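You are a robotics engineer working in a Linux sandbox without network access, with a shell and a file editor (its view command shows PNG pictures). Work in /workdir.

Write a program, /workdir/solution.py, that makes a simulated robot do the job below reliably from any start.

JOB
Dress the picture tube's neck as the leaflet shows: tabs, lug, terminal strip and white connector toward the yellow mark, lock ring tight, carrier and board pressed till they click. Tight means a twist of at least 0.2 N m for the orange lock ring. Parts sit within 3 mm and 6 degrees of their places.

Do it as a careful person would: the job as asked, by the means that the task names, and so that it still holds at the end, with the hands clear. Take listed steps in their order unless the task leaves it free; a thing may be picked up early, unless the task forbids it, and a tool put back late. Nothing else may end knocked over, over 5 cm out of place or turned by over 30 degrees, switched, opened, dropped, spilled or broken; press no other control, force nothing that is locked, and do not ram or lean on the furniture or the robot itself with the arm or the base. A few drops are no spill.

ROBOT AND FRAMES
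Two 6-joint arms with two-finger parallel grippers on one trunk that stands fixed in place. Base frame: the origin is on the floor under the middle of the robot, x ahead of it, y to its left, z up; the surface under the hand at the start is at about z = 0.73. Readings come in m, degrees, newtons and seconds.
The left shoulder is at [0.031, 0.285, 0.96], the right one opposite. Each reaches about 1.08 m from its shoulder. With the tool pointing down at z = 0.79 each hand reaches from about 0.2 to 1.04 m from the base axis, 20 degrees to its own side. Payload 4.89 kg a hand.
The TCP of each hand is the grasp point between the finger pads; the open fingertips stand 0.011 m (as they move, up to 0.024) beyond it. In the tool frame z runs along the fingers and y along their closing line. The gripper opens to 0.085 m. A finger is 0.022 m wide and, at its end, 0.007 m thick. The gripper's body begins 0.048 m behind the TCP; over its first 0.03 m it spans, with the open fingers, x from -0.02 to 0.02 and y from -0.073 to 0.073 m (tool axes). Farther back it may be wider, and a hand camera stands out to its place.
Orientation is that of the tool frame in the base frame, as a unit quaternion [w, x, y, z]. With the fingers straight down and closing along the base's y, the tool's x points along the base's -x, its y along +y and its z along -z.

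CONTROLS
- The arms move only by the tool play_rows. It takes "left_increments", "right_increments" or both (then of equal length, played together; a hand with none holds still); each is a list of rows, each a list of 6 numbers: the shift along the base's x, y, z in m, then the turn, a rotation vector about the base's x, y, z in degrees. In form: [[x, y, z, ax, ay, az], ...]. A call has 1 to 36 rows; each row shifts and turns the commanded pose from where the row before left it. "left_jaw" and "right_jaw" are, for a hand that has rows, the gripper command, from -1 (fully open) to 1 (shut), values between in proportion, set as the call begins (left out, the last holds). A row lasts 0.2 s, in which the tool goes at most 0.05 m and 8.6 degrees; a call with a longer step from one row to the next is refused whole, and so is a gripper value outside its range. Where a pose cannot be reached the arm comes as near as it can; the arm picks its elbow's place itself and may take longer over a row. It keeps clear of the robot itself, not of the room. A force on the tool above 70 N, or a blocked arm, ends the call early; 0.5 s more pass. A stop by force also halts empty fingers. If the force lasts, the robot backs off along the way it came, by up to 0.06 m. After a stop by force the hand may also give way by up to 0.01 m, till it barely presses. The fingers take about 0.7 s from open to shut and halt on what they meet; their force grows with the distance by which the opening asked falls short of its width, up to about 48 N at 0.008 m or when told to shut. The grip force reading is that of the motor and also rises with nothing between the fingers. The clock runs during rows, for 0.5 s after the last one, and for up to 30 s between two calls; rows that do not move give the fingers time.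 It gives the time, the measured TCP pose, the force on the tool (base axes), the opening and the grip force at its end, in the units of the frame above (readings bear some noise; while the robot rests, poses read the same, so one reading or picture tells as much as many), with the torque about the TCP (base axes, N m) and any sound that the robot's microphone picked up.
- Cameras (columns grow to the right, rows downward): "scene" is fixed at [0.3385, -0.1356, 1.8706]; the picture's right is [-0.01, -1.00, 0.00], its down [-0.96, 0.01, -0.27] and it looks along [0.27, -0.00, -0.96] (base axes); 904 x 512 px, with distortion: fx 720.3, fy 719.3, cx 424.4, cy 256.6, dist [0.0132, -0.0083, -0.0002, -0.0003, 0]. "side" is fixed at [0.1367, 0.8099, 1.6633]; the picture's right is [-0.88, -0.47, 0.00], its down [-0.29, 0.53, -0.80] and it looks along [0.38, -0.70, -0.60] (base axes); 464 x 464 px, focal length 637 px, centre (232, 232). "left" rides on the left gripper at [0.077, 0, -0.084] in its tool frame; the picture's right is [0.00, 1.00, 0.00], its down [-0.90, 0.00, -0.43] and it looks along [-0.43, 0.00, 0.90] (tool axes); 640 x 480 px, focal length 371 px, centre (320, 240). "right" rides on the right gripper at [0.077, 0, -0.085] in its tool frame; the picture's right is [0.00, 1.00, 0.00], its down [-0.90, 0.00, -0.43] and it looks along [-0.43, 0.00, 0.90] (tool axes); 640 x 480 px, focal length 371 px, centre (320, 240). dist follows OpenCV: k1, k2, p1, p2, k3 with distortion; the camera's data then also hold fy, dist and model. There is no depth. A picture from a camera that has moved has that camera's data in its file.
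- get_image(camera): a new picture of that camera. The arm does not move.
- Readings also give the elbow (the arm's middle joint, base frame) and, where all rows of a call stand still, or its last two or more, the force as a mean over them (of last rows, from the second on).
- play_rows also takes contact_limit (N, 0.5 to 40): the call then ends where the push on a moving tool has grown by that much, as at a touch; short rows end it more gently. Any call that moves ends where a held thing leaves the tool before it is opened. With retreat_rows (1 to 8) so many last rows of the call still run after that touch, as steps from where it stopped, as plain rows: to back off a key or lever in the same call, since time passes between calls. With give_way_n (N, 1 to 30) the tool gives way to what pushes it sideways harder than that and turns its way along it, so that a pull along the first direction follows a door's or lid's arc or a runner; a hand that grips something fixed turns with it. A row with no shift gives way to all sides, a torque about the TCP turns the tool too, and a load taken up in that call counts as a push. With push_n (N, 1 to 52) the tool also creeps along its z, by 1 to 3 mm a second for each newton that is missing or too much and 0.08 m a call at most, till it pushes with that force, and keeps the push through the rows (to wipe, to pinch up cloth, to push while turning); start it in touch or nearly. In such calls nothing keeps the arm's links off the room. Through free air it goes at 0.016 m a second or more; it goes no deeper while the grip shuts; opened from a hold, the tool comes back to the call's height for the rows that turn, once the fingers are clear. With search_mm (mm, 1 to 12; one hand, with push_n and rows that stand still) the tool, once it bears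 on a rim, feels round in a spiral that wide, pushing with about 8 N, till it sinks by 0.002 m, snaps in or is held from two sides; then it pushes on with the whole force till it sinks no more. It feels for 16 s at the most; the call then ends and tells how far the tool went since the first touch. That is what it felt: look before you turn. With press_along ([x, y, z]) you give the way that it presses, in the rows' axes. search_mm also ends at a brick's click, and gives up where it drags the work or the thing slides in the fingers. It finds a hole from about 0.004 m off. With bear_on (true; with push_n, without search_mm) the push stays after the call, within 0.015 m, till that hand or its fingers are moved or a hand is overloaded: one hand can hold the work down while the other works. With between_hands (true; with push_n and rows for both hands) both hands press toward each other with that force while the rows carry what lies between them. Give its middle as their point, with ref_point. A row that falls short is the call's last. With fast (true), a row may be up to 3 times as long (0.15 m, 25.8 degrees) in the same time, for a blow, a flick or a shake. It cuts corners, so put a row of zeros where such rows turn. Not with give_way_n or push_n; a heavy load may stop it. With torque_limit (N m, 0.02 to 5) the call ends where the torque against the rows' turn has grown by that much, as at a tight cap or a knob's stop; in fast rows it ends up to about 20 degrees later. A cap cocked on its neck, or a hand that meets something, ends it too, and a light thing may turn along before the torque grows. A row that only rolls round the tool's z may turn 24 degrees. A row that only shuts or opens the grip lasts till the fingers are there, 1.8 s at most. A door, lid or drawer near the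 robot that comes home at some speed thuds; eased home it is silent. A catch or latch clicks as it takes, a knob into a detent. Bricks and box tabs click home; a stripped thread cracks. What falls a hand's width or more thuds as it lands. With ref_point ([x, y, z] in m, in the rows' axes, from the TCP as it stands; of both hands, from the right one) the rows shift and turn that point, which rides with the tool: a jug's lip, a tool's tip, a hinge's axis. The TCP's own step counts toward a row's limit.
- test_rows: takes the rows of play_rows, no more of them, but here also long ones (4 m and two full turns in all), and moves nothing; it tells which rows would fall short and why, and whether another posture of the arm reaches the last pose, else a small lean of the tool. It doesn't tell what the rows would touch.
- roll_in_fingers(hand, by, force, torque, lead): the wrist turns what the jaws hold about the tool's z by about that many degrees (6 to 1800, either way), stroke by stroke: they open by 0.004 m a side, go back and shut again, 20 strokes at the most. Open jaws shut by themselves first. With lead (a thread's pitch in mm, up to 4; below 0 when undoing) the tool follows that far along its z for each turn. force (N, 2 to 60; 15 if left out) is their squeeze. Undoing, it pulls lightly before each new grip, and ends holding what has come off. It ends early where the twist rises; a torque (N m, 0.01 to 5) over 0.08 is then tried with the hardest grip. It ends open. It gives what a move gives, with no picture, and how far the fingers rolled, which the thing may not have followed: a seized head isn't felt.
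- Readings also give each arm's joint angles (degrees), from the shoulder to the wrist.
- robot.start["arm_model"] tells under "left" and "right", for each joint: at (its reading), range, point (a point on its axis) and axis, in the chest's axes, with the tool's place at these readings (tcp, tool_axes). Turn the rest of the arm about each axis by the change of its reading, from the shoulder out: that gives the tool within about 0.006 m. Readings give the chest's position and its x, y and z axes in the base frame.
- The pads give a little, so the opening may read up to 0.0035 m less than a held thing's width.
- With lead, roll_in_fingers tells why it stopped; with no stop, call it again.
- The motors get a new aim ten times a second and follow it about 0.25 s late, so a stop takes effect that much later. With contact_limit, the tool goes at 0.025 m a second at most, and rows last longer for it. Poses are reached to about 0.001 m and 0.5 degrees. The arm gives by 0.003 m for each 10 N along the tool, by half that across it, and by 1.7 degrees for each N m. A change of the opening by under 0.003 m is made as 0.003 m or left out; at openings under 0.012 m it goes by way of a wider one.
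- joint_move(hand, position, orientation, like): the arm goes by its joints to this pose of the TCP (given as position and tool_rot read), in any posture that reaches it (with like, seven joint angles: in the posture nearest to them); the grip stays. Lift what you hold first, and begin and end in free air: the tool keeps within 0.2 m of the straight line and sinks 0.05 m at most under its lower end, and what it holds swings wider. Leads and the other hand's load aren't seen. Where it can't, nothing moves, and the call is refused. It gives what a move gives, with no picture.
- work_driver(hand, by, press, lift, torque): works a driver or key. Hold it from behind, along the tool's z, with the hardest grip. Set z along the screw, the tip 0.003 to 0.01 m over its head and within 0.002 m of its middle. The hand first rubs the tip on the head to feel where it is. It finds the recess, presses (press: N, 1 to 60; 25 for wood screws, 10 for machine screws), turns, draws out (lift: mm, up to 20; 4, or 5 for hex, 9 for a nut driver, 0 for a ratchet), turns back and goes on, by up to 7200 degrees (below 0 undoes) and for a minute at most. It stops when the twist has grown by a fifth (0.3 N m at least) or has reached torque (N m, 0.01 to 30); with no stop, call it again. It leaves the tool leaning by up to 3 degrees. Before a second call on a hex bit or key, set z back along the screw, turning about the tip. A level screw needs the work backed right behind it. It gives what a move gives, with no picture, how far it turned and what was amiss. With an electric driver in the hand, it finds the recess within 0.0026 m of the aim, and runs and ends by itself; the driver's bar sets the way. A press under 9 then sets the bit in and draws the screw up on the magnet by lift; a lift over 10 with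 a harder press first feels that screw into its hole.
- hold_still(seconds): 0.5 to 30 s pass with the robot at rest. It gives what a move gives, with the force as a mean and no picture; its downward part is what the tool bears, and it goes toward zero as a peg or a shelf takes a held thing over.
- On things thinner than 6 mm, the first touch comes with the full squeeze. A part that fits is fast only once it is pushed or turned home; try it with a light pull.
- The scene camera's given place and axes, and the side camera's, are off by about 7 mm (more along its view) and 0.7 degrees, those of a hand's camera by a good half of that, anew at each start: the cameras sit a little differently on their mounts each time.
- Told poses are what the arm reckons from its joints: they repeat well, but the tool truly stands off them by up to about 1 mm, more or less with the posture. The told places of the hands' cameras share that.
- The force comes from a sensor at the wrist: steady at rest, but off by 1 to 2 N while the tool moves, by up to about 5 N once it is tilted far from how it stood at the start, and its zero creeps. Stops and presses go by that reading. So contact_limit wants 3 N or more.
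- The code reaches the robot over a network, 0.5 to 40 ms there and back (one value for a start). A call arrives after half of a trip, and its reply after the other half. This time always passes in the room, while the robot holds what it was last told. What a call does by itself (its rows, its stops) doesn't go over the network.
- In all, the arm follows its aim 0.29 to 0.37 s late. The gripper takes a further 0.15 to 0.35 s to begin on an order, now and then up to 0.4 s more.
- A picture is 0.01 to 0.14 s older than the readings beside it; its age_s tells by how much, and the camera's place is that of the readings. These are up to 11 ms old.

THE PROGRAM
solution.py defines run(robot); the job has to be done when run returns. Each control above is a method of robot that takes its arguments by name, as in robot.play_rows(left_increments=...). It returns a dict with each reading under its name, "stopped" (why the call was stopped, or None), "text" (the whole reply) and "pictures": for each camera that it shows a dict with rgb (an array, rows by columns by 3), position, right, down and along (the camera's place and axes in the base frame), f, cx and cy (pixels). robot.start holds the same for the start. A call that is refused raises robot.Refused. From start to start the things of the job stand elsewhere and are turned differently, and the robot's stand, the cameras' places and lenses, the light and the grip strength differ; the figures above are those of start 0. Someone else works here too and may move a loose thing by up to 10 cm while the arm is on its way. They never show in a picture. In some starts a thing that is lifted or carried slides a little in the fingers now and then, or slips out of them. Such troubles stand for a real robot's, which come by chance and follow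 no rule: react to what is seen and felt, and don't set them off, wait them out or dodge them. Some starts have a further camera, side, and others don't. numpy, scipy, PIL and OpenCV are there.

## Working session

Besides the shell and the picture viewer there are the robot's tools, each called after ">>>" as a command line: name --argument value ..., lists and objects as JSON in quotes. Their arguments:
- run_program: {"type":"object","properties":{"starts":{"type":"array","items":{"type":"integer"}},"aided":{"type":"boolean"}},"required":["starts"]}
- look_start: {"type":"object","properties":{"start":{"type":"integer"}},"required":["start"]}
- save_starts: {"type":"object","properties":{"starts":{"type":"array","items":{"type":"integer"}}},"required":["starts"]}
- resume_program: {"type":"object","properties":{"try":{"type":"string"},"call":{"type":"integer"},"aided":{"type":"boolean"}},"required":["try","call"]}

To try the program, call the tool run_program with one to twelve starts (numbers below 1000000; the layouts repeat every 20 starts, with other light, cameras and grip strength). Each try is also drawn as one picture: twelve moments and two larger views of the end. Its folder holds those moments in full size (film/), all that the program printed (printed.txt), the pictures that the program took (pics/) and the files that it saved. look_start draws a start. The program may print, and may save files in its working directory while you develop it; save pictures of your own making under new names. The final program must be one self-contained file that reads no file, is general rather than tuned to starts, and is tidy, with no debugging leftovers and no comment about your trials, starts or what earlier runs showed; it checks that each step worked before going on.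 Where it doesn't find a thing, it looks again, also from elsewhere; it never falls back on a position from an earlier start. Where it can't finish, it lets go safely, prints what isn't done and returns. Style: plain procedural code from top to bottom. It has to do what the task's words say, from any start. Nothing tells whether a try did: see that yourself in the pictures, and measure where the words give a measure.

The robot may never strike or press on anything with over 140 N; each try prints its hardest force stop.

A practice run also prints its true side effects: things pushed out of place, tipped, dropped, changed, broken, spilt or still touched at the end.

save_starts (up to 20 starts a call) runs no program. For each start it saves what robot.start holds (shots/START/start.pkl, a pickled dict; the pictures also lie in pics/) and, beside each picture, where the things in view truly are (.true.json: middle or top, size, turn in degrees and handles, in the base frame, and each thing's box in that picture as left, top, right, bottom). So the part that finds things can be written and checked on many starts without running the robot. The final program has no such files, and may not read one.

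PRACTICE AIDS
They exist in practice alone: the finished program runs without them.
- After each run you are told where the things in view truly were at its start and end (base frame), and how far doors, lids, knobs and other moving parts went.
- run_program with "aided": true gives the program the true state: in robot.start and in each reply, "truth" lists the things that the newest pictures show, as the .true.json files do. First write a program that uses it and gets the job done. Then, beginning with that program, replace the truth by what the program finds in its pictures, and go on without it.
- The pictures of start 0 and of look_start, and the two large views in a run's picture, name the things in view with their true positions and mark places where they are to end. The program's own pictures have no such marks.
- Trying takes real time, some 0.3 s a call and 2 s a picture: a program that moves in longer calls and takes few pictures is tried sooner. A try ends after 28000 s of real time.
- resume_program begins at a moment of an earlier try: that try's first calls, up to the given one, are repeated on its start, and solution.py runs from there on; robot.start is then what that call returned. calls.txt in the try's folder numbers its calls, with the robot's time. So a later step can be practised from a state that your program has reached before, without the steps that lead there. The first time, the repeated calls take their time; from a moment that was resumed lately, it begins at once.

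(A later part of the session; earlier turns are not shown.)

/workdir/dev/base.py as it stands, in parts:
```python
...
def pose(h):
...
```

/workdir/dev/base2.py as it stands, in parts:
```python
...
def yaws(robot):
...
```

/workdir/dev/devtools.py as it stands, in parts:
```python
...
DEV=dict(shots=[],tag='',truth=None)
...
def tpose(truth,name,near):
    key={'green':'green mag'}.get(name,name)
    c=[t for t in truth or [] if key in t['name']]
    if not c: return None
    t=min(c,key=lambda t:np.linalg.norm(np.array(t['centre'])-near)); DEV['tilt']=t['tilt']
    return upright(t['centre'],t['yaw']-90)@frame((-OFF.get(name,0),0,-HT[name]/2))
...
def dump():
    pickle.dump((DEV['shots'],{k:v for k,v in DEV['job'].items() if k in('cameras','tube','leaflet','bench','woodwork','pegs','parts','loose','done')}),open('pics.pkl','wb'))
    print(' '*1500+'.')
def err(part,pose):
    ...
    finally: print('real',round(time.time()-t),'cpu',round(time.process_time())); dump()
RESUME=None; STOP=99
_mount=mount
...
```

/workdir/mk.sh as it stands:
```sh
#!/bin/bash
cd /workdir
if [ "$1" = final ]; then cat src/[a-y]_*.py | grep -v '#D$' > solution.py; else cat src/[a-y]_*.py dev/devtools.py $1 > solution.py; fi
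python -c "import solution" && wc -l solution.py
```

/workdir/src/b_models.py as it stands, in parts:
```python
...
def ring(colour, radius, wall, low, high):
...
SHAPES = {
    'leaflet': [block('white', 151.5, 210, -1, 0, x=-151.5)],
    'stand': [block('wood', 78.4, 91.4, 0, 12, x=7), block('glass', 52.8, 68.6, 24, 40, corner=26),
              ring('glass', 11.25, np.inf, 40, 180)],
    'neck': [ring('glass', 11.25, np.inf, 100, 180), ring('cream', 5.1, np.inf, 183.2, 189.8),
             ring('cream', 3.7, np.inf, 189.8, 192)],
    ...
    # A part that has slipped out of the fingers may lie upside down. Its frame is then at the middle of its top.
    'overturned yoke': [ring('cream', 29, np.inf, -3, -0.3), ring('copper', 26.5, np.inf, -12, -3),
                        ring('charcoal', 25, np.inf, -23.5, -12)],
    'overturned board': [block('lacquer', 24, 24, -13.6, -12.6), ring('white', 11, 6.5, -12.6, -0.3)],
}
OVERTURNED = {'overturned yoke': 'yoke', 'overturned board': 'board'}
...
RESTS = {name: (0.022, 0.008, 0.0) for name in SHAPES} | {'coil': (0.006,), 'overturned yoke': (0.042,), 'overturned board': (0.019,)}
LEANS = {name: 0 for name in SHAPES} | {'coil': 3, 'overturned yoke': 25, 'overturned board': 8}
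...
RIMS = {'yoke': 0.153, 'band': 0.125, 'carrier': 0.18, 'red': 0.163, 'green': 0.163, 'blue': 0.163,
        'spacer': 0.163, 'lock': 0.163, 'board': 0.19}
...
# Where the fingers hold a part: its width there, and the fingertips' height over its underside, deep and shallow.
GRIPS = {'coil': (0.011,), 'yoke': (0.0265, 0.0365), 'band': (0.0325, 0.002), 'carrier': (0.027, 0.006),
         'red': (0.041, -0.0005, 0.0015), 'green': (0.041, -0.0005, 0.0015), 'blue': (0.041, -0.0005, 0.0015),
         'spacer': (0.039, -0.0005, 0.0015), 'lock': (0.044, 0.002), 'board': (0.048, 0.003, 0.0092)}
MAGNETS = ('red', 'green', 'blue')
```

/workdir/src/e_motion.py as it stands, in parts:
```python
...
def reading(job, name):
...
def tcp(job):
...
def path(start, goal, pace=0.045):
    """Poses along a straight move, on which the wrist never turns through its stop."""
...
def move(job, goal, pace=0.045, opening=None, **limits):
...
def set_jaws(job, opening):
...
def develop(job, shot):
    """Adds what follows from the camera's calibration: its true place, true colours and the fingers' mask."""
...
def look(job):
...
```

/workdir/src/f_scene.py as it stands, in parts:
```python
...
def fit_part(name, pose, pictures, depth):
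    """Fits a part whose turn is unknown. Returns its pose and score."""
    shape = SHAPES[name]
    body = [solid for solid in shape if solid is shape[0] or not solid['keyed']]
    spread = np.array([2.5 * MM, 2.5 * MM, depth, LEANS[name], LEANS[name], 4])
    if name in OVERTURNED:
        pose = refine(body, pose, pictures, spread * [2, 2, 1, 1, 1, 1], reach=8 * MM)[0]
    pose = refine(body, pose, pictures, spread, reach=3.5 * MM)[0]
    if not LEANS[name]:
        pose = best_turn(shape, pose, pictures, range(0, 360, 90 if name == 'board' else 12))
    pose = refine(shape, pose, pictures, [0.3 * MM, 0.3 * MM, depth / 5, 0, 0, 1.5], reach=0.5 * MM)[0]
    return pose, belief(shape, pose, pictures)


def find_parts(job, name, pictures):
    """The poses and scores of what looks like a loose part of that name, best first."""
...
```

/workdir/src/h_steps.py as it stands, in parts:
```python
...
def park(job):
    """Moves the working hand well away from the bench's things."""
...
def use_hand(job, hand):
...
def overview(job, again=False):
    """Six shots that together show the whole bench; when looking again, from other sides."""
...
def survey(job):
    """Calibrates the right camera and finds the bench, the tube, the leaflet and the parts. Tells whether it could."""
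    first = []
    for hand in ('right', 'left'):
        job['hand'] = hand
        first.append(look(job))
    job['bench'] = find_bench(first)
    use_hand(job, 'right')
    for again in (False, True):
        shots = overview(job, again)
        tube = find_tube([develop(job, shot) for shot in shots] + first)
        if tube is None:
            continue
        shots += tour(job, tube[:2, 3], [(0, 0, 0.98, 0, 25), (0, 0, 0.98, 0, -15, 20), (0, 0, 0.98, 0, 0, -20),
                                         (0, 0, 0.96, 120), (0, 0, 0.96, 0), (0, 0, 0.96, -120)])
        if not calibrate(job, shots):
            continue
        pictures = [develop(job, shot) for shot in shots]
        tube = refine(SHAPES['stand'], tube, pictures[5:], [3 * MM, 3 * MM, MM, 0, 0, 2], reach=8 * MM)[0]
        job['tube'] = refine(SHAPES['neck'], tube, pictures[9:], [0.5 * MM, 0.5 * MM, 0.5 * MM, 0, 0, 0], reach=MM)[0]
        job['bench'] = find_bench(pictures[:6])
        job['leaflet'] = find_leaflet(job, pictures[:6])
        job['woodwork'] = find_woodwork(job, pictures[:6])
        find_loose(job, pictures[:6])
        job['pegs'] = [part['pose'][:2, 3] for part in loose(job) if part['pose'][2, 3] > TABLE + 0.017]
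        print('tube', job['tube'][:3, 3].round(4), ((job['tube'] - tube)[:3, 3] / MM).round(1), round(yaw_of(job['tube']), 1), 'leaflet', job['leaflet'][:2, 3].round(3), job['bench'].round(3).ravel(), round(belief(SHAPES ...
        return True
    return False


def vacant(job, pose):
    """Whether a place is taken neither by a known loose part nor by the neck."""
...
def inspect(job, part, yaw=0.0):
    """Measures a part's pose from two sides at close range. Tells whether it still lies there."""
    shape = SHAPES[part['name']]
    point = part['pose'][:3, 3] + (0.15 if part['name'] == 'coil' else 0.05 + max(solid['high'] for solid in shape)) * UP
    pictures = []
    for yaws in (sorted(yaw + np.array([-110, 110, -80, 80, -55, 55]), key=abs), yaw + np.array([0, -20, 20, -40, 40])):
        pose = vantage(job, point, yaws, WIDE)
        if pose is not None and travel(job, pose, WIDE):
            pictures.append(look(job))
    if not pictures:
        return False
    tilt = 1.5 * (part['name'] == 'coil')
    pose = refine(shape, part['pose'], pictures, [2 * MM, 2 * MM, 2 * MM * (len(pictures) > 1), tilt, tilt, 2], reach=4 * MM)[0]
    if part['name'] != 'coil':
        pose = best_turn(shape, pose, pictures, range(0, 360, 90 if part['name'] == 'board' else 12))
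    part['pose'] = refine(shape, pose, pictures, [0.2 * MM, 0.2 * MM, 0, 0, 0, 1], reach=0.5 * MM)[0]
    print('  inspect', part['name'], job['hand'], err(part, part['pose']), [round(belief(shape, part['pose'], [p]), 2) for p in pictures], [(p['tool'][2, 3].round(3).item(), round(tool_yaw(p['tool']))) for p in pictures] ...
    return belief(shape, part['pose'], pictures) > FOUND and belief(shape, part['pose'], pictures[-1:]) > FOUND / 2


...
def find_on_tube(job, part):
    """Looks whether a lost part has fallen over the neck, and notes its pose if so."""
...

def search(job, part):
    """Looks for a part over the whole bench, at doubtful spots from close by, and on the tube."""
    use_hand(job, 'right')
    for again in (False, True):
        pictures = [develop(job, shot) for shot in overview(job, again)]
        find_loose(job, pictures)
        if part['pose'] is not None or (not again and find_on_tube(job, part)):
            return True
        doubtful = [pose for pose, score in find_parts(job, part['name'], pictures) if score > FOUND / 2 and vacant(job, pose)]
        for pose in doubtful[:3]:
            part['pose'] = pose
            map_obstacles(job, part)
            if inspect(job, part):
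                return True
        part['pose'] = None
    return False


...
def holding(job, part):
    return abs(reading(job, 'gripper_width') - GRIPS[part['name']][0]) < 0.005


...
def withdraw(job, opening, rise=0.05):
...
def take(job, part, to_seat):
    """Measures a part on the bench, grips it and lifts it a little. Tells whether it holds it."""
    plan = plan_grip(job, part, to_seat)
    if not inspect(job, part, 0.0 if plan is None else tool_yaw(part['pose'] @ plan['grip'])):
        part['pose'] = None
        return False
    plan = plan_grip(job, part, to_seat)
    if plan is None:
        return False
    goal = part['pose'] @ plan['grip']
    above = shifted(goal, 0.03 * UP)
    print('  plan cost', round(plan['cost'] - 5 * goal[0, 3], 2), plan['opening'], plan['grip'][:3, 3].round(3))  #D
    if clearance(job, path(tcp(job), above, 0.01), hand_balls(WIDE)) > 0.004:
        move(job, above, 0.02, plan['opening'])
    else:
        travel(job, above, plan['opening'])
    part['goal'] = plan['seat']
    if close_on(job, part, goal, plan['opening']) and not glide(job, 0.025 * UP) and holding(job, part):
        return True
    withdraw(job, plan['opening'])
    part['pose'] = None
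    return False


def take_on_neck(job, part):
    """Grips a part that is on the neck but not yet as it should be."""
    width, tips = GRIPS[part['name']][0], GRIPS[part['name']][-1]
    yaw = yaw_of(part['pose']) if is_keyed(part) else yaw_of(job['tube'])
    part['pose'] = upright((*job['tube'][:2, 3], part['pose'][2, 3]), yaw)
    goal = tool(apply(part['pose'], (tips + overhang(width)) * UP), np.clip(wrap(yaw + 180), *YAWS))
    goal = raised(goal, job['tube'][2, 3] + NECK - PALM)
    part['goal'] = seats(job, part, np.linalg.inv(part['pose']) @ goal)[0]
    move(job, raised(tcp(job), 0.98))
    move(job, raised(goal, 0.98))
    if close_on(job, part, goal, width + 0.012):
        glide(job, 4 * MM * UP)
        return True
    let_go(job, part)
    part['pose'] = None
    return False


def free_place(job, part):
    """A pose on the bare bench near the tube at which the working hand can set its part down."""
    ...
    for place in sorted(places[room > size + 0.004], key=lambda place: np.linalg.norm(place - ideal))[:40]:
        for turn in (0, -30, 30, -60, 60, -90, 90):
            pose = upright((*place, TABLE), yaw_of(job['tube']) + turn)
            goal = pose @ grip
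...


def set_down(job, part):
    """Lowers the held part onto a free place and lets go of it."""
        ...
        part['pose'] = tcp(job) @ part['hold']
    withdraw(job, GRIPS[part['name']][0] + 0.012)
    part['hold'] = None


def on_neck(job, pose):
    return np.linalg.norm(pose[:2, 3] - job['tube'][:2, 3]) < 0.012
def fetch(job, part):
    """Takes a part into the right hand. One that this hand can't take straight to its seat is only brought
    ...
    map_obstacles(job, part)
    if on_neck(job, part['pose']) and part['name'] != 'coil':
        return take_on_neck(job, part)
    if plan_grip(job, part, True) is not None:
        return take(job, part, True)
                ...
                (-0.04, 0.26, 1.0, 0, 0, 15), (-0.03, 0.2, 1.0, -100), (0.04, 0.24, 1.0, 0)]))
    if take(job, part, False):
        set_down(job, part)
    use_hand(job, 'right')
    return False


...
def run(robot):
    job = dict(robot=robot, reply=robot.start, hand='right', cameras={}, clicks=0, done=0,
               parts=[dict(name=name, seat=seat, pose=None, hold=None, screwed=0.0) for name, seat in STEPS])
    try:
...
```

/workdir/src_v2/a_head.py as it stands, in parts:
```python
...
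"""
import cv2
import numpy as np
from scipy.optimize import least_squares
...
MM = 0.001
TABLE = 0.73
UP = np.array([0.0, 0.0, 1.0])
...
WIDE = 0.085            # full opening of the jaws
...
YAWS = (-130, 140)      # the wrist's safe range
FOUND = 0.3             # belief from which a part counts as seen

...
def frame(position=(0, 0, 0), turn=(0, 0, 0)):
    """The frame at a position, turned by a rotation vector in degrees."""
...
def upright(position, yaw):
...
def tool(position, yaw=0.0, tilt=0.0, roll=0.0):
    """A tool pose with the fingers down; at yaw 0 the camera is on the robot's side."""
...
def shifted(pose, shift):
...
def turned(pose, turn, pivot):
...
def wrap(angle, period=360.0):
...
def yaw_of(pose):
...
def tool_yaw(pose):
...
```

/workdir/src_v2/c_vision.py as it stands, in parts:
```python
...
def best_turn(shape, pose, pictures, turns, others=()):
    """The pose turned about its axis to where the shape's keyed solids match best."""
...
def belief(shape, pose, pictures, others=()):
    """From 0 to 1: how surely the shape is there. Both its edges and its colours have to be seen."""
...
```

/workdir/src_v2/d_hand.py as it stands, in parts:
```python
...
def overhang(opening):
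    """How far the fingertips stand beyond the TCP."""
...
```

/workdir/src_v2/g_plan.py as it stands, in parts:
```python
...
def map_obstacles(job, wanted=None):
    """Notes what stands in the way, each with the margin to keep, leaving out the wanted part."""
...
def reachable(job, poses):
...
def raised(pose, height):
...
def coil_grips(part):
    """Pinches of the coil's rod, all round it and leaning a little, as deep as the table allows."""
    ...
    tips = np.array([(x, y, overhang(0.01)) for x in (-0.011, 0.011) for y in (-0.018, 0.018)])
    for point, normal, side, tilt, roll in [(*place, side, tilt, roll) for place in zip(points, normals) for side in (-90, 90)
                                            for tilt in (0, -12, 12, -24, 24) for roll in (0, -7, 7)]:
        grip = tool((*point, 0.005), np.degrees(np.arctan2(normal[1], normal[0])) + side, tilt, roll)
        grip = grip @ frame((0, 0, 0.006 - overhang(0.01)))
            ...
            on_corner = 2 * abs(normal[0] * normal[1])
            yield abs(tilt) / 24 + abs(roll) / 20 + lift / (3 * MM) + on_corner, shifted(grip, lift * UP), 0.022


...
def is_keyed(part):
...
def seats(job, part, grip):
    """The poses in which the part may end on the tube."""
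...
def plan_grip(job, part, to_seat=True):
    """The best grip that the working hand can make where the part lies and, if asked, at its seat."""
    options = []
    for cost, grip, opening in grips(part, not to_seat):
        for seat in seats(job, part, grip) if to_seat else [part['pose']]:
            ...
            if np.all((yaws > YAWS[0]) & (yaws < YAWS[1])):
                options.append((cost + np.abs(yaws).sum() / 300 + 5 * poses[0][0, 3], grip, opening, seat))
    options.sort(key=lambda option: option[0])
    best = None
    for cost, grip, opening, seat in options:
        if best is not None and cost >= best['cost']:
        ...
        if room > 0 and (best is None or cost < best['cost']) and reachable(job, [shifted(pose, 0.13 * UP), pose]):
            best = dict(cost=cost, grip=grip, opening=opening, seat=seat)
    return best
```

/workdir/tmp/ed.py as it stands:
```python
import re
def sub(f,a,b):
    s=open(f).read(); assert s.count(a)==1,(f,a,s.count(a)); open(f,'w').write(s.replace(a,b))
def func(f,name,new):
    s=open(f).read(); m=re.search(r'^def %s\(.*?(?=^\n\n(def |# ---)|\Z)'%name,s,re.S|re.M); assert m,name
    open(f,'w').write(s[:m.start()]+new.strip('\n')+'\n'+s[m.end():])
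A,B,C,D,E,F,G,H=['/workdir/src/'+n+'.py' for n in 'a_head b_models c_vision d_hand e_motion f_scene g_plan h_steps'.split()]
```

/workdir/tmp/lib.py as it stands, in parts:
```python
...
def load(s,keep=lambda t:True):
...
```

View /workdir/tmp/m.png

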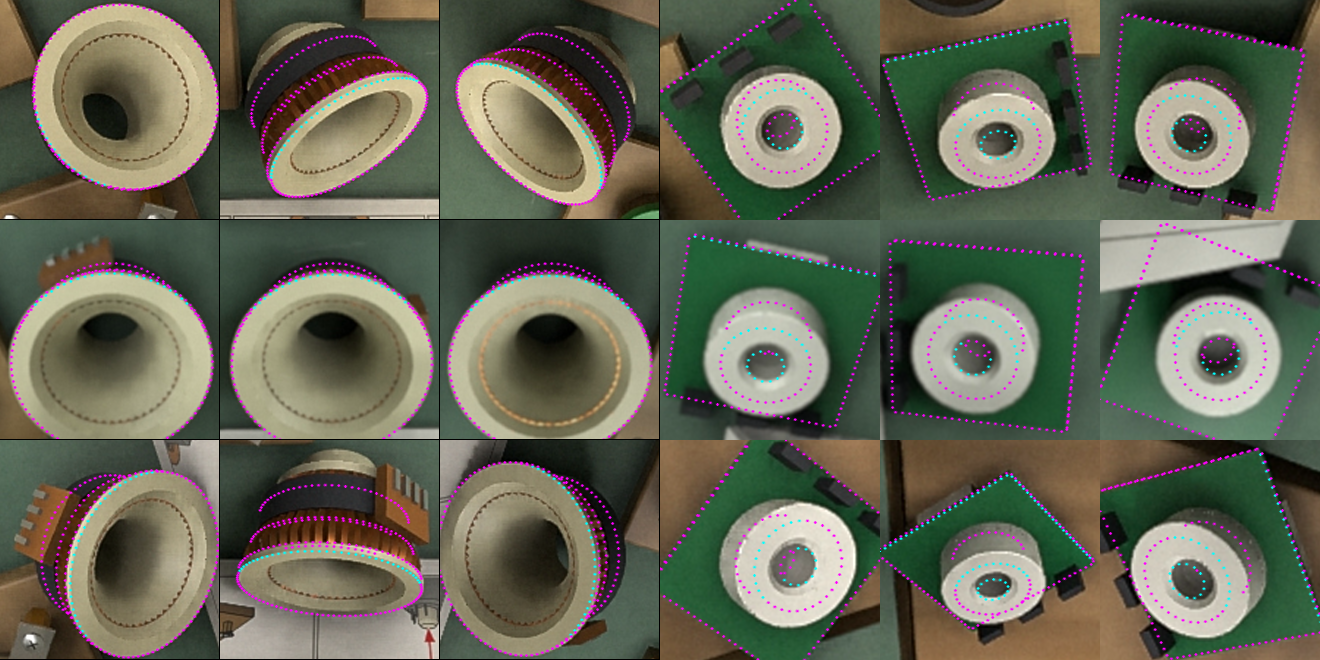

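```bash
cd /workdir; python - <<'E'
exec(open('tmp/ed.py').read())
sub(B,"ring('white', 11, 6.5, -12.6, -0.3)","ring('white', 13.8, np.inf, -12.6, -0.3)")
sub(B,"""ring('copper', 26.5, np.inf, -12, -3),
                        ring('charcoal', 25, np.inf, -23.5, -12)]""","ring('charcoal', 25, np.inf, -23.5, -13)]")
sub(F,"    return pose, belief(shape, pose, pictures)\n","    return pose, belief(shape, pose, pictures) * (pose[2, 3] > TABLE + min(RESTS[name]) - 0.008)\n")
E
(python tmp/t_over.py 024_start25 025_start30 026_start33 > tmp/o1.txt 2>&1 & python tmp/t_over.py 021_start25 021_start30 021_start35 021_start39 020_start14 020_start12 018_start11 > tmp/o2.txt 2>&1; wait); cat tmp/o[12].txt; python - <<'E'
import pickle,glob
s=pickle.load(open(glob.glob('/workdir/shots/*/start.pkl')[0],'rb'))
m=s['arm_model']['right']; print(m.keys() if isinstance(m,dict) else len(m)); print(str(m)[:900])
E
```

```text
024_start25 0.17(4,3,24;-40) | 0.45(1,-0,2;1) | 0.29(3,-0,-2;-12) | 0.43(1,-1,2;-1)
024_start25 0.18(7,3,17;-40) | 0.51(0,-0,2;0) | 0.32(2,0,-1;-12) | 0.50(1,0,2;1)
025_start30 0.13(7,-3,15;0) | 0.58(2,-0,-0;3) | 0.29(-3,-0,1;-10) | 0.44(-1,-0,3;-1)
025_start30 0.13(5,-8,10;0) | 0.61(2,-0,-1;1) | 0.17x | 0.44(-0,0,2;-4)
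026_start33 0.18(5,-2,25;-37) | 0.28(1,-1,1;-3) | 0.23(-1,-8,1;-10) | 0.48(2,-1,0;3)
026_start33 0.16(5,-2,20;-37) | 0.35(1,-1,0;-2) | 0.30(2,-6,3;-10) | 0.47(2,1,2;-4)
021_start25 0.43(0,0,2;0) | 0.00(0,4,-18;27) | 0.53(0,0,2;0) | 0.36(1,0,7;3)
021_start30 0.40(1,-0,1;0) | 0.00(0,4,-21;27) | 0.49(1,-0,0;0) | 0.32(2,-0,6;4)
021_start30 0.12(17,1,-45;0) | 0.14(27,1,-81;31) | 0.49(1,0,-2;0) | 0.35(1,0,3;5)
021_start35 0.39(-0,1,0;0) | 0.00(-4,-1,-28;26) | 0.48(-0,-0,1;0) | 0.36(-0,-1,6;5)
021_start39 0.45(0,0,0;0) | 0.10x | 0.47(1,1,-1;0) | 0.32(0,1,4;3)
020_start14 0.42(-1,0,2;0) | 0.00(4,-4,-21;31) | 0.45(0,1,1;0) | 0.32(0,1,5;1)
020_start14 0.12(3,-3,-42;0) | 0.17x | 0.39(0,2,-1;0) | 0.26(0,1,-2;33)
020_start12 0.47(-0,0,1;0) | 0.00(3,-5,-20;31) | 0.42(-2,-1,3;0) | 0.33(-2,-0,7;4)
018_start11 0.38(0,0,-1;0) | 0.00(-11,-15,-6;64) | 0.41(-1,0,1;0) | 0.31(-2,-0,6;9)
dict_keys(['at', 'range', 'point', 'axis', 'slides', 'tcp', 'tool_axes'])
{'at': [-10.04, 7.07, 0.0, 82.11, 89.26, 90.16, -10.13], 'range': [[-170.0, 170.0], [-95.0, 112.0], [0.0, 0.0], [2.0, 164.0], [-66.0, 273.0], [-170.0, 170.0], [-175.0, 175.0]], 'point': [[0.06, -0.42, 0.0], [0.0841, -0.2841, 0.0], [0.0841, -0.2841, 0.0], [0.1128, -0.4222, 0.4218], [0.4987, -0.4906, 0.4274], [0.5209, -0.3655, 0.4274], [0.6194, -0.3833, 0.3275]], 'axis': [[0.0, 0.0, 1.0], [0.1744, 0.9847, 0.0], [0.0, 0.0, 0.0], [0.1744, 0.9847, 0.0], [-0.1744, -0.9847, 0.0], [-0.9847, 0.1744, -0.0014], [0.0009, -0.003, -1.0]], 'slides': [False, False, False, False, False, False, False], 'tcp': [0.6195, -0.3837, 0.1855], 'tool_axes': [[-1.0, -0.0015, -0.0009], [-0.0015, 1.0, -0.003], [0.0009, -0.003, -1.0]]}
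```

```bash
cd /workdir; python - <<'E'
exec(open('tmp/ed.py').read())
sub(B,"'board': (0.048, 0.003, 0.0092)}","'board': (0.048, 0.003, 0.0092),\n         'overturned yoke': (0.058, -0.011), 'overturned board': (0.028, -0.006)}")
sub(G,"shifted(grip, lift * UP), 0.022\n","shifted(grip, lift * UP), 0.011, 0.011\n")
sub(B,"GRIPS = {'coil': (0.011,), 'yoke'","GRIPS = {'yoke'")
func(G,'grips','''
def overturned_grips(part):
    """Grips across the round top of an overturned part, with the fingers about level with each other."""
    width, tips = GRIPS[part['name']]
    for turn, tilt in product(range(0, 360, 10), range(-40, 41, 10)):
        grip = tool((0, 0, 0), turn, tilt) @ frame((0, 0, -tips - overhang(width)))
        _, sideways, downward = (part['pose'] @ grip)[2, :3]
        if abs(sideways) < 0.2 and downward < -0.75:
            yield 5 * (abs(sideways) + 1 + downward) + abs(tilt) / 30, grip, width, 0.01


def grips(part, leaning):
    """Ways to take a part: (cost, tool pose in the part's frame, width of the hold, spare opening on the approach)."""
    if part['name'] == 'coil':
        return list(coil_grips(part))
    if part['name'] in OVERTURNED:
        return list(overturned_grips(part))
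    width, *depths = GRIPS[part['name']]
    turns = range(-45, 46, 15) if is_keyed(part) else range(-180, 180, 15)
    if part['name'] == 'board':
        turns = (0, -90, 90, 180)
    elif leaning and is_keyed(part):
        turns = [*turns, *range(135, 226, 15)]
    options = []
    for tilt, turn, spare in product((0, -10, 10, -20, 20) if leaning else (0,), turns, (0.016, 0.008)):
        cost = abs(turn) / 90 * is_keyed(part) + (spare < 0.016) + abs(tilt) / 10
        dip = 0.011 * np.sin(np.radians(abs(tilt)))
        holds = [(2 * (tips > depths[0]), max(tips, depths[0] + dip) * UP, width) for tips in depths
                 if part['pose'][2, 3] + tips > TABLE + 0.5 * MM or tips == depths[-1]]
        if part['name'] == 'board' and leaning and turn % 180 == 0:     # by the connector, if there is no room beside it
            holds.append((5, (0.0187, 0, 0.015 + dip), 0.02))
        options += [(cost + extra, tool(point, 180 + turn, tilt) @ frame((0, 0, -overhang(span))), span, spare)
                    for extra, point, span in holds]
    return options
''')
sub(A,"import cv2\n","from itertools import product\n\nimport cv2\n")
sub(G,"""    for point, normal, side, tilt, roll in [(*place, side, tilt, roll) for place in zip(points, normals) for side in (-90, 90)
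                                            for tilt in (0, -12, 12, -24, 24) for roll in (0, -7, 7)]:
""","""    for (point, normal), side, tilt, roll in product(zip(points, normals), (-90, 90), (0, -12, 12, -24, 24), (0, -7, 7)):
""")
sub(G,"for cost, grip, opening in grips(part, not to_seat):","for cost, grip, width, spare in grips(part, not to_seat):")
sub(G,"5 * poses[0][0, 3], grip, opening, seat))","5 * poses[0][0, 3], grip, width, width + spare, seat))")
sub(G,"for cost, grip, opening, seat in options:","for cost, grip, width, opening, seat in options:")
sub(G,"grip=grip, opening=opening","grip=grip, width=width, opening=opening")
sub(H,"abs(reading(job, 'gripper_width') - GRIPS[part['name']][0]) < 0.005","abs(reading(job, 'gripper_width') - part['width']) < 0.005")
sub(H,"    part['goal'] = plan['seat']\n","    part.update(goal=plan['seat'], width=plan['width'])\n")
sub(H,"    part['goal'] = seats(job, part, np.linalg.inv(part['pose']) @ goal)[0]\n","    part.update(goal=seats(job, part, np.linalg.inv(part['pose']) @ goal)[0], width=width)\n")
sub(H,"withdraw(job, GRIPS[part['name']][0] + 0.012)","withdraw(job, part['width'] + 0.012)")
sub(H,"pose = upright((*place, TABLE), yaw_of(job['tube']) + turn)","pose = upright((*place, TABLE + min(RESTS[part['name']])), yaw_of(job['tube']) + turn)")
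sub(H,"for turn in (0, -30, 30, -60, 60, -90, 90):","for turn in sorted(range(-150, 181, 30), key=abs):")
func(H,'find_loose','''
def righted(name):
    return OVERTURNED.get(name, name)


def find_loose(job, pictures):
    """Notes where the parts that are not yet on the tube lie, and which way up, as far as the pictures show
    them. Returns the names and poses of the doubtful sightings that are left over."""
    waiting = job['parts'][job['done']:]
    for part in waiting:
        part.update(name=righted(part['name']), pose=None)
    names = [name for name in SHAPES if any(part['name'] == righted(name) for part in waiting)]
    seen = [(score, name, pose) for name in names for pose, score in find_parts(job, name, pictures)]
    seen.sort(key=lambda each: -each[0])
    for score, name, pose in seen:
        missing = [part for part in waiting if part['name'] == righted(name) and part['pose'] is None]
        if missing and score > FOUND and vacant(job, pose):
            missing[0].update(name=name, pose=pose)
            missing[0]['score'] = score  #D
    print('  loose', [(part['name'], None if part['pose'] is None else round(part['score'], 2)) for part in waiting if part['pose'] is None or part['score'] < .36 or part['name'] in OVERTURNED])  #D
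    return [(name, pose) for score, name, pose in seen if score > FOUND / 2 and vacant(job, pose)]
''')
sub(H,"    tilt = 1.5 * (part['name'] == 'coil')\n","    tilt = LEANS[part['name']] / 2\n")
sub(H,"""    if part['name'] != 'coil':
        pose = best_turn(""","""    if not tilt:
        pose = best_turn(""")
func(H,'search','''
def search(job, part):
    """Looks for a part over the whole bench, on the tube, and at doubtful spots from close by."""
    use_hand(job, 'right')
    wanted = righted(part['name'])
    for again in (False, True):
        doubtful = find_loose(job, [develop(job, shot) for shot in overview(job, again)])
        if part['pose'] is not None or (not again and find_on_tube(job, part)):
            return True
        for name, pose in [each for each in doubtful if righted(each[0]) == wanted][:3]:
            part.update(name=name, pose=pose)
            map_obstacles(job, part)
            if inspect(job, part):
                return True
        part.update(name=wanted, pose=None)
    return False
''')
sub(H,"def on_neck(job, pose):",'''def easiest(job, poses):
    """Of the poses that the hand can reach, the one that is nearest to its usual posture."""
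    poses = sorted(poses, key=lambda pose: pose[2, 2] + abs(tool_yaw(pose)) / 150)
    return next((pose for pose in poses if reachable(job, [pose])), poses[0])


def turn_over(job, part):
    """Holds an overturned part out to the other hand, which takes it from the opposite side. The hand
    that holds the part in the end becomes the working hand."""
    holder, other = ('right', 'left') if job['hand'] == 'right' else ('left', 'right')
    offered = upright(MEETING, 30) @ frame(turn=(0, -90 if holder == 'right' else 90, 0))
    move(job, raised(tcp(job), MEETING[2]), 0.025)
    move(job, easiest(job, [offered @ upright((0, 0, 0), turn) @ np.linalg.inv(part['hold']) for turn in range(0, 360, 15)]))
    if holding(job, part):
        pose = tcp(job) @ part['hold'] @ frame(turn=(180, 0, 0))
        width, *depths = GRIPS[righted(part['name'])]
        job['hand'] = other
        goal = easiest(job, [pose @ tool((np.mean(depths) + overhang(width)) * UP, turn) for turn in range(0, 360, 90)])
        move(job, goal @ frame(-0.1 * UP), opening=width + 0.016)
        move(job, goal, 0.005, contact_limit=4)
        set_jaws(job, 0)
        print('  handover', job['hand'], ((tcp(job) - goal)[:3, 3] / MM).round(1), reading(job, 'gripper_width'), reading(job, 'force'), job['reply']['left_joint angles'], job['reply']['right_joint angles'])  #D
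        if abs(reading(job, 'gripper_width') - width) < 0.005:
            part.update(name=righted(part['name']), width=width, hold=np.linalg.inv(tcp(job)) @ pose)
            holder, other = other, holder
        job['hand'] = other
        set_jaws(job, WIDE)
        move(job, tcp(job) @ frame(-0.1 * UP), 0.02)
        use_hand(job, holder)
    move(job, tool(MEETING))


def on_neck(job, pose):''')
sub(A,"FOUND = 0.3 ","MEETING = (0.55, 0, 1.12)       # free air over the bench, where the two hands can meet\nFOUND = 0.3 ")
sub(H,"""    if on_neck(job, part['pose']) and part['name'] != 'coil':""","""    if on_neck(job, part['pose']) and part['name'] in RIMS:""")
sub(H,"""    if plan_grip(job, part, True) is not None:""","""    if part['name'] not in OVERTURNED and plan_grip(job, part, True) is not None:""")
sub(H,"""    if take(job, part, False):
        set_down(job, part)
""","""    if take(job, part, False):
        if part['name'] in OVERTURNED:
            turn_over(job, part)
        set_down(job, part)
""")
E
cat > dev/x.py <<'E'
def _run(robot):
    job = dict(robot=robot, reply=robot.start)
    S={154:25,126:29,254:30,107:33}[min((154,126,254,107),key=lambda t:abs(t-robot.start['time_s']))]
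    job.update(pickle.load(open('/workdir/runs/023_start%d/job0.pkl'%S,'rb'))); DEV['job']=job
    for part in (job['parts'][1],job['parts'][10]):
        part['pose']=None; DEV['tag']=part['name']
        for k in range(3):
            if part['pose'] is None and not search(job,part): print('NOT FOUND'); break
            map_obstacles(job,part)
            if part['name'] not in OVERTURNED and plan_grip(job,part,True) is not None: print('READY',inspect(job,part)); break
            fetch(job,part)
    park(job)
E
python - <<'E'
import pickle,glob
s=pickle.load(open(glob.glob('/workdir/shots/*/start.pkl')[0],'rb')); print([k for k in s if 'joint' in k])
E
sed -i "s/key={'green':'green mag'}.get(name,name)/over=name.startswith('overturned'); name=name.split()[-1]; key={'green':'green mag'}.get(name,name)/" dev/devtools.py; ./mk.sh dev/x.py
```

```text
['left_joint angles', 'right_joint angles']
1547 solution.py
```

>>> resume_program --try "023_start25" --call 97 --aided true

```text
start 25: the program ran to its end; ended at 539 s after 251 calls; force stops 0; side effects: none; picture: runs/027_start25/film.png
truly, at the start (base frame, m): black degaussing coil middle [0.859, -0.445, 0.741], turned 11.0 degrees; copper deflection yoke middle [0.76, 0.005, 0.752], turned -20.0 degrees; steel clamp band middle [0.596, 0.03, 0.756], turned -130.0 degrees; red magnet ring middle [0.677, -0.322, 0.754], turned -40.0 degrees; white spacer ring middle [0.599, 0.103, 0.754], turned -90.0 degrees; green magnet ring middle [0.675, 0.024, 0.754], turned -65.0 degrees; white spacer ring middle [0.681, -0.393, 0.754], turned -90.0 degrees; blue magnet ring middle [0.594, -0.313, 0.754], turned -125.0 degrees; black ring carrier middle [0.681, 0.103, 0.771], turned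 90.0 degrees; orange lock ring middle [0.599, -0.393, 0.757], turned 90.0 degrees; green neck board middle [0.765, 0.1, 0.74], turned -70.0 degrees
truly, at the end (base frame, m): black degaussing coil middle [0.859, -0.445, 0.741], turned 11.0 degrees; copper deflection yoke middle [0.559, -0.049, 0.752], turned 160.0 degrees; steel clamp band middle [0.596, 0.03, 0.756], turned -130.0 degrees; red magnet ring middle [0.677, -0.322, 0.754], turned -40.0 degrees; white spacer ring middle [0.599, 0.103, 0.754], turned -90.0 degrees; green magnet ring middle [0.675, 0.024, 0.754], turned -65.0 degrees; white spacer ring middle [0.681, -0.393, 0.754], turned -90.0 degrees; blue magnet ring middle [0.594, -0.313, 0.754], turned -125.0 degrees; black ring carrier middle [0.68, 0.103, 0.771], turned 91.0 degrees; orange lock ring middle [0.599, -0.393, 0.757], turned 90.0 degrees; green neck board middle [0.743, 0.124, 0.737], turned 180.0 degrees; folded teal t-shirt middle [0.533, 0.383, 0.759], turned -89.0 degrees; folded teal t-shirt middle [0.541, 0.386, 0.739], turned -91.0 degrees
0.0, 3.0, -8.1, 53.5, -53.0] [27.7, 23.2, 0.0, 124.2, 237.3, 87.8, 30.0]
  loose [('overturned yoke', np.float64(0.71)), ('overturned board', np.float64(0.44))]
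  inspect overturned board right E[ 2.9  1.2 22.7] -89.5 tilt 13/168 [0.64, 0.55] [(0.805, -43), (0.804, 12)]
  plan cost 0.49 0.038 [-0.003 -0.001  0.017]
  take overturned board yaw 22 lean 3 off [-0.1 -0.2  1.3] 
  loose [('overturned yoke', np.float64(0.7)), ('overturned board', np.float64(0.45))]
  inspect overturned board right E[ 3.5  1.3 23.5] 0.9 tilt 16/164 [0.62, 0.53] [(0.806, -36), (0.805, 19)]
  plan cost 0.51 0.038 [-0.001  0.003  0.017]
  take overturned board yaw 19 lean 6 off [-0.4 -0.3  0.9] 
  loose [('overturned yoke', np.float64(0.72)), ('overturned board', np.float64(0.49))]
  inspect overturned board right E[ 1.6  0.3 23.4] -88.9 tilt 12/167 [0.61, 0.59] [(0.804, -31), (0.803, 24)]
  plan cost 0.33 0.038 [-0.     0.     0.018]
  take overturned board yaw 5 lean 12 off [ 0.  -0.1  0.6] 
real 346 cpu 83
                                                                                                                                                                                                                                                                                                                                                                                                                                                                                                                                                                                                                                                                                                                                                                                                                                                                                                                                                                                                                                                                                                                                                                                                                                                                                                                                                                                                                                                                                                                                                            .
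```

```bash
cd /workdir; head -22 runs/027_start25/printed.txt | cut -c1-230
```

```text
  loose [('overturned yoke', np.float64(0.46)), ('overturned board', np.float64(0.43))]
  inspect overturned yoke right E[10.3 10.7 40.1] 0.0 tilt 41/140 [0.57, 0.47] [(0.823, -4), (0.823, 51)]
  plan cost 1.38 0.068 [-0.001 -0.003  0.008]
  take overturned yoke yaw 48 lean 21 off [-0.2  0.1 -0.4] 
  handover left [15.4 99.7 -0.8] 0.0 [1.4 2.2 1.2] [4.1, 65.4, 0.0, 3.8, -3.8, 61.5, 8.3] [32.3, 38.1, 0.0, 115.0, 262.1, 99.6, 18.3]
  inspect overturned yoke right [ 0.5604 -0.0516  0.775 ] 178.8 [0.74, 0.74] [(0.826, 55), (0.825, -1)]
  plan cost 0.02 0.068 [ 0.    -0.     0.008]
  take overturned yoke yaw -1 lean 1 off [-0.6 -0.3 -0.4] 
  handover left [21.2 57.9 -1.2] 0.0 [2.2 2.1 1.2] [5.0, 66.8, 0.0, 5.2, -8.7, 52.5, -54.3] [27.8, 23.2, 0.0, 124.1, 237.1, 87.8, 29.8]
  inspect overturned yoke right E[ 0.6  0.1 45.2] 0.0 tilt 0/180 [0.73, 0.74] [(0.826, 55), (0.826, 0)]
  plan cost 0.0 0.068 [ 0.    -0.     0.008]
  take overturned yoke yaw 0 lean 0 off [ 0.4 -0.4  0.3] 
  handover left [26.7 70.2 -0.9] 0.0 [2.6 1.4 0.9] [4.1, 67.3, 0.0, 3.0, -8.1, 53.5, -53.0] [27.7, 23.2, 0.0, 124.2, 237.3, 87.8, 30.0]
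  loose [('overturned yoke', np.float64(0.71)), ('overturned board', np.float64(0.44))]
  inspect overturned board right E[ 2.9  1.2 22.7] -89.5 tilt 13/168 [0.64, 0.55] [(0.805, -43), (0.804, 12)]
  plan cost 0.49 0.038 [-0.003 -0.001  0.017]
  take overturned board yaw 22 lean 3 off [-0.1 -0.2  1.3] 
  loose [('overturned yoke', np.float64(0.7)), ('overturned board', np.float64(0.45))]
  inspect overturned board right E[ 3.5  1.3 23.5] 0.9 tilt 16/164 [0.62, 0.53] [(0.806, -36), (0.805, 19)]
  plan cost 0.51 0.038 [-0.001  0.003  0.017]
  take overturned board yaw 19 lean 6 off [-0.4 -0.3  0.9] 
  loose [('overturned yoke', np.float64(0.72)), ('overturned board', np.float64(0.49))]
```

```bash
cd /workdir; cat > tmp/ik.py <<'E'
exec(open('/workdir/tmp/lib.py').read())
s=pickle.load(open(glob.glob('/workdir/shots/*/start.pkl')[0],'rb')); AM=s['arm_model']
def fk(h,q):
    m=AM[h]; T=np.eye(4)
    for i in range(7): T=T@turned(np.eye(4),np.array(m['axis'][i])*(q[i]-m['at'][i]),m['point'][i])
    E=frame(m['tcp']); E[:3,:3]=np.array(m['tool_axes']).T
    return frame((0,0,.96))@T@E
def ik(h,T,q):
    f=lambda q:((fk(h,q)-T)[:3]*[1,1,1,5]).ravel()
    r=least_squares(f,q,max_nfev=25); return r.x,np.abs(r.fun).max()
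if __name__=='__main__':
  for M,az in (((.45,0.05,1.12),45),((.45,0.1,1.12),40),((.48,0.1,1.12),45),((.45,0.1,1.08),50),((.5,0.15,1.08),45)):
    out=[]
    for h,sg in (('right',-1),('left',1)):
        F=upright(M,az)@frame(turn=(0,90*sg,0)); q=np.array(AM[h]['at'])
        g=min((F@tool((0,0,.02 ),t) for t in range(0,360,90)),key=lambda p:abs(tool_yaw(p)))
        for p in path(fk(h,q),g,.2)[::3]+[g]: q,e=ik(h,p,q)
        q2,e2=ik(h,g@frame(-.1*UP),q)
        out.append('%s %s %.2f'%(np.delete(q,2).round().astype(int).tolist(),np.delete(q2,2).round().astype(int).tolist(),e+e2))
    print(M,az,*out)
E
python tmp/ik.py
```

```text
(0.45, 0.05, 1.12) 45 [32, 18, 133, 241, 77, 0] [26, 8, 149, 247, 71, 0] 0.00 [5, 30, 76, 16, 40, -90] [-2, 37, 64, 11, 47, -90] 0.00
(0.45, 0.1, 1.12) 40 [42, 23, 125, 238, 92, 0] [43, 14, 140, 244, 93, 0] 0.00 [2, 31, 75, 16, 48, 0] [-4, 40, 60, 10, 54, 0] 0.00
(0.48, 0.1, 1.12) 45 [36, 24, 123, 237, 81, 0] [33, 15, 139, 244, 78, 0] 0.00 [0, 32, 73, 15, 45, -90] [-6, 41, 58, 9, 51, -90] 0.00
(0.45, 0.1, 1.08) 50 [35, 28, 127, 245, 75, 90] [29, 21, 144, 254, 69, 90] 0.00 [-2, 27, 86, 24, 42, -90] [-8, 34, 75, 19, 48, -90] 0.00
(0.5, 0.15, 1.08) 45 [40, 34, 115, 238, 85, 0] [38, 26, 131, 247, 83, 0] 0.00 [-5, 35, 74, 19, 50, -90] [-10, 45, 57, 12, 55, -90] 0.00
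```

```bash
cd /workdir; python - <<'E'
exec(open('tmp/ed.py').read())
sub(A,"(0.55, 0, 1.12)  ","(0.47, 0.1, 1.12)")
sub(H,"upright(MEETING, 30)","upright(MEETING, 40)")
sub(H,"""    set_jaws(job, 0)
    return holding(job, part)


def withdraw""","""    set_jaws(job, 0)
    if part['name'] in OVERTURNED or not holding(job, part): print('  gripped', reading(job, 'gripper_width'), reading(job, 'force'), look(job)['n'])  #D
    return holding(job, part)


def withdraw""")
sub(H,"else round(part['score'], 2))","else round(float(part['score']), 2))")
E
sed -i "s/for k in range(3):/for k in range(2):/" dev/x.py; sed -i "s/print(' '\*1500+'.')/print(' '*PAD+'.')/; s/^RESUME=None; STOP=99/RESUME=None; STOP=99; PAD=2400/" dev/devtools.py; ./mk.sh dev/x.py
```

```text
1548 solution.py
```

>>> resume_program --try "023_start25" --call 97 --aided true

```text
start 25: the program ran to its end; ended at 375 s after 132 calls; force stops 0; side effects: none; picture: runs/028_start25/film.png
truly, at the start (base frame, m): black degaussing coil middle [0.859, -0.445, 0.741], turned 11.0 degrees; copper deflection yoke middle [0.76, 0.005, 0.752], turned -20.0 degrees; steel clamp band middle [0.596, 0.03, 0.756], turned -130.0 degrees; red magnet ring middle [0.677, -0.322, 0.754], turned -40.0 degrees; white spacer ring middle [0.599, 0.103, 0.754], turned -90.0 degrees; green magnet ring middle [0.675, 0.024, 0.754], turned -65.0 degrees; white spacer ring middle [0.681, -0.393, 0.754], turned -90.0 degrees; blue magnet ring middle [0.594, -0.313, 0.754], turned -125.0 degrees; black ring carrier middle [0.681, 0.103, 0.771], turned 90.0 degrees; orange lock ring middle [0.599, -0.393, 0.757], turned 90.0 degrees; green neck board middle [0.765, 0.1, 0.74], turned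 -70.0 degrees
truly, at the end (base frame, m): black degaussing coil middle [0.859, -0.445, 0.741], turned 11.0 degrees; copper deflection yoke middle [0.56, -0.05, 0.752], turned -131.0 degrees; steel clamp band middle [0.596, 0.03, 0.756], turned -130.0 degrees; red magnet ring middle [0.677, -0.322, 0.754], turned -40.0 degrees; white spacer ring middle [0.599, 0.103, 0.754], turned -90.0 degrees; green magnet ring middle [0.675, 0.024, 0.754], turned -65.0 degrees; white spacer ring middle [0.681, -0.393, 0.754], turned -90.0 degrees; blue magnet ring middle [0.594, -0.313, 0.754], turned -125.0 degrees; black ring carrier middle [0.68, 0.103, 0.771], turned 91.0 degrees; orange lock ring middle [0.599, -0.393, 0.757], turned 90.0 degrees; green neck board middle [0.549, -0.12, 0.74], turned -1.0 degrees; folded teal t-shirt middle [0.533, 0.383, 0.759], turned -89.0 degrees; folded teal t-shirt middle [0.541, 0.386, 0.739], turned -91.0 degrees
E[ 0.6 -0.1  1.1] 0.5 tilt 0/0 [0.69, 0.71] [(0.799, -55), (0.799, 0)]
READY True
real 204 cpu 42
                                                                                                                                                                                                                                                                                                                                                                                                                                                                                                                                                                                                                                                                                                                                                                                                                                                                                                                                                                                                                                                                                                                                                                                                                                                                                                                                                                                       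                                                                                                                                                                                                                                                                                                                                                                                                                                                                                                                                                                                                                                                                                                                                                                                                                                                                                                                                                                                                                                                                                                         .
```

```bash
cd /workdir; cat runs/028_start25/printed.txt | cut -c1-200 | grep -v '^ *$'
```

```text
  loose [('overturned yoke', 0.47), ('overturned board', 0.44)]
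  inspect overturned yoke right E[10.1 10.7 40.2] 0.0 tilt 41/140 [0.57, 0.47] [(0.823, -7), (0.823, 48)]
  plan cost 1.37 0.068 [-0.002 -0.002  0.008]
  take overturned yoke yaw 46 lean 21 off [-0.6  0.3 -0.2] 
  gripped 0.0587 [ 1.   0.3 -0.2] 8
  handover left [-0.4 -0.1  0.9] 0.0266 [1.6 3.3 1.6] [-0.9, 36.9, 0.0, 64.7, 11.3, 50.5, -14.9] [46.7, 38.5, 0.0, 111.1, 256.9, 107.6, 31.3]
  inspect yoke right E[ 0.5 -0.4  1. ] -0.2 tilt 0/0 [0.57, 0.51] [(0.823, -55), (0.824, 0)]
READY True
  loose [('overturned board', 0.42)]
  inspect overturned board right E[ 3.   0.7 22.6] -89.2 tilt 13/168 [0.61, 0.54] [(0.805, -32), (0.804, 23)]
  plan cost 0.49 0.038 [-0.003  0.     0.017]
  take overturned board yaw 12 lean 3 off [-0.5 -0.1 -0.1] 
  gripped 0.0292 [0.3 0.2 3.9] 19
  handover left [ 0.2 -0.1  0.7] 0.0475 [2.1 3.5 0.9] [1.2, 33.9, 0.0, 69.3, 14.0, 49.0, -59.3] [43.8, 31.9, 0.0, 118.2, 249.5, 99.3, 28.8]
  inspect board right E[ 0.6 -0.1  1.1] 0.5 tilt 0/0 [0.69, 0.71] [(0.799, -55), (0.799, 0)]
READY True
real 204 cpu 42
```

```bash
cd /workdir; python - <<'E'
exec(open('tmp/ed.py').read())
sub(B,"'overturned board': (0.028, -0.006)","'overturned board': (0.029, -0.009)")
sub(B,"ring('white', 13.8,","ring('white', 14,")
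sub(G,"""                options.append((cost + np.abs(yaws).sum() / 300 + 5 * poses[0][0, 3], grip, width, width + spare, seat))""",
"""                misses = sum(abs(wrap(yaws[0] - yaw, 180)) < 30 for yaw in part['missed'])
                options.append((cost + 2 * misses + np.abs(yaws).sum() / 300 + 5 * poses[0][0, 3], grip, width, width + spare, seat))""")
sub(H,"""    withdraw(job, plan['opening'])
    part['pose'] = None""","""    withdraw(job, plan['opening'])
    part['missed'].append(tool_yaw(goal))
    part['pose'] = None""")
sub(H,"hold=None, screwed=0.0)","hold=None, missed=[], screwed=0.0)")
E
sed -i "s/        part\['pose'\]=None; DEV/        part['missed']=[]; part['pose']=None; DEV/; s/range(2)/range(3)/" dev/x.py; sed -i "s/PAD=2400/PAD=0/" dev/devtools.py;  sed -i "s/, job\['reply'\]\['left_joint angles'\], job\['reply'\]\['right_joint angles'\]//" src/h_steps.py; ./mk.sh dev/x.py
```

```text
1550 solution.py
```

>>> resume_program --try "023_start30" --call 147 --aided true

```text
start 30: the program ran to its end; ended at 469 s after 131 calls; force stops 0; side effects: crt yoke was dropped, not set down; picture: runs/029_start30/film.png
truly, at the start (base frame, m): black degaussing coil middle [0.778, -0.589, 0.735], turned -13.0 degrees; copper deflection yoke middle [0.71, -0.095, 0.752], turned -20.0 degrees; steel clamp band middle [0.546, -0.071, 0.756], turned -130.0 degrees; red magnet ring middle [0.627, -0.422, 0.754], turned -40.0 degrees; white spacer ring middle [0.549, 0.003, 0.754], turned -90.0 degrees; green magnet ring middle [0.625, -0.076, 0.754], turned -65.0 degrees; white spacer ring middle [0.631, -0.493, 0.754], turned -90.0 degrees; blue magnet ring middle [0.544, -0.413, 0.754], turned -125.0 degrees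; black ring carrier middle [0.631, 0.003, 0.771], turned 90.0 degrees; orange lock ring middle [0.549, -0.493, 0.757], turned 90.0 degrees; green neck board middle [0.685, 0.061, 0.74], turned -80.0 degrees; folded teal t-shirt middle [0.484, 0.283, 0.759], turned -89.0 degrees
truly, at the end (base frame, m): black degaussing coil middle [0.778, -0.589, 0.735], turned -13.0 degrees; copper deflection yoke middle [0.511, -0.151, 0.752], turned 172.0 degrees; steel clamp band middle [0.546, -0.071, 0.756], turned -130.0 degrees; red magnet ring middle [0.627, -0.422, 0.754], turned -40.0 degrees; white spacer ring middle [0.549, 0.003, 0.754], turned -90.0 degrees; green magnet ring middle [0.625, -0.076, 0.754], turned -65.0 degrees; white spacer ring middle [0.631, -0.493, 0.754], turned -90.0 degrees; blue magnet ring middle [0.544, -0.413, 0.754], turned -125.0 degrees; black ring carrier middle [0.631, 0.003, 0.771], turned 99.0 degrees; orange lock ring middle [0.549, -0.493, 0.757], turned 90.0 degrees; green neck board middle [0.5, -0.219, 0.74], turned -91.0 degrees; folded teal t-shirt middle [0.484, 0.283, 0.759], turned -89.0 degrees; folded teal t-shirt middle [0.491, 0.286, 0.739], turned -91.0 degrees
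  loose [('overturned yoke', 0.58), ('overturned board', 0.46)]
  inspect overturned yoke right E[ 0.5  0.6 44.5] 0.0 tilt 2/180 [0.73, 0.69] [(0.823, -55), (0.823, 0)]
  plan cost 0.1 0.068 [-0.     0.     0.008]
  take overturned yoke yaw -6 lean 2 off [0.5 0.2 0.6] 
  gripped 0.0579 [ 0.3 -0.3  3.2] 8
  handover left [-0.3  1.4 -0.1] 0.0272 [-0.1 -0.1  0.1]
  inspect yoke right E[ 0.8  0.5 -0.1] 0.4 tilt 0/0 [0.55, 0.51] [(0.824, -55), (0.825, 0)]
READY True
  loose [('overturned board', 0.47)]
  inspect overturned board right E[-0.8 -1.3 22.3] -179.9 tilt 10/170 [0.59, 0.6] [(0.8, -18), (0.799, -73)]
  plan cost 1.19 0.039 [0.002 0.001 0.014]
  take overturned board yaw -72 lean 4 off [-0.6  0.4 -0.6] 
  gripped 0.0291 [0.4 0.3 0.7] 19
  handover left [ 1.3  0.2 -0.4] 0.048 [0.1 0.2 0.4]
  inspect board right E[ 0.5 -0.2 -0.1] 0.1 tilt 0/0 [0.71, 0.68] [(0.8, -55), (0.8, 0)]
READY True
real 197 cpu 43
.
```

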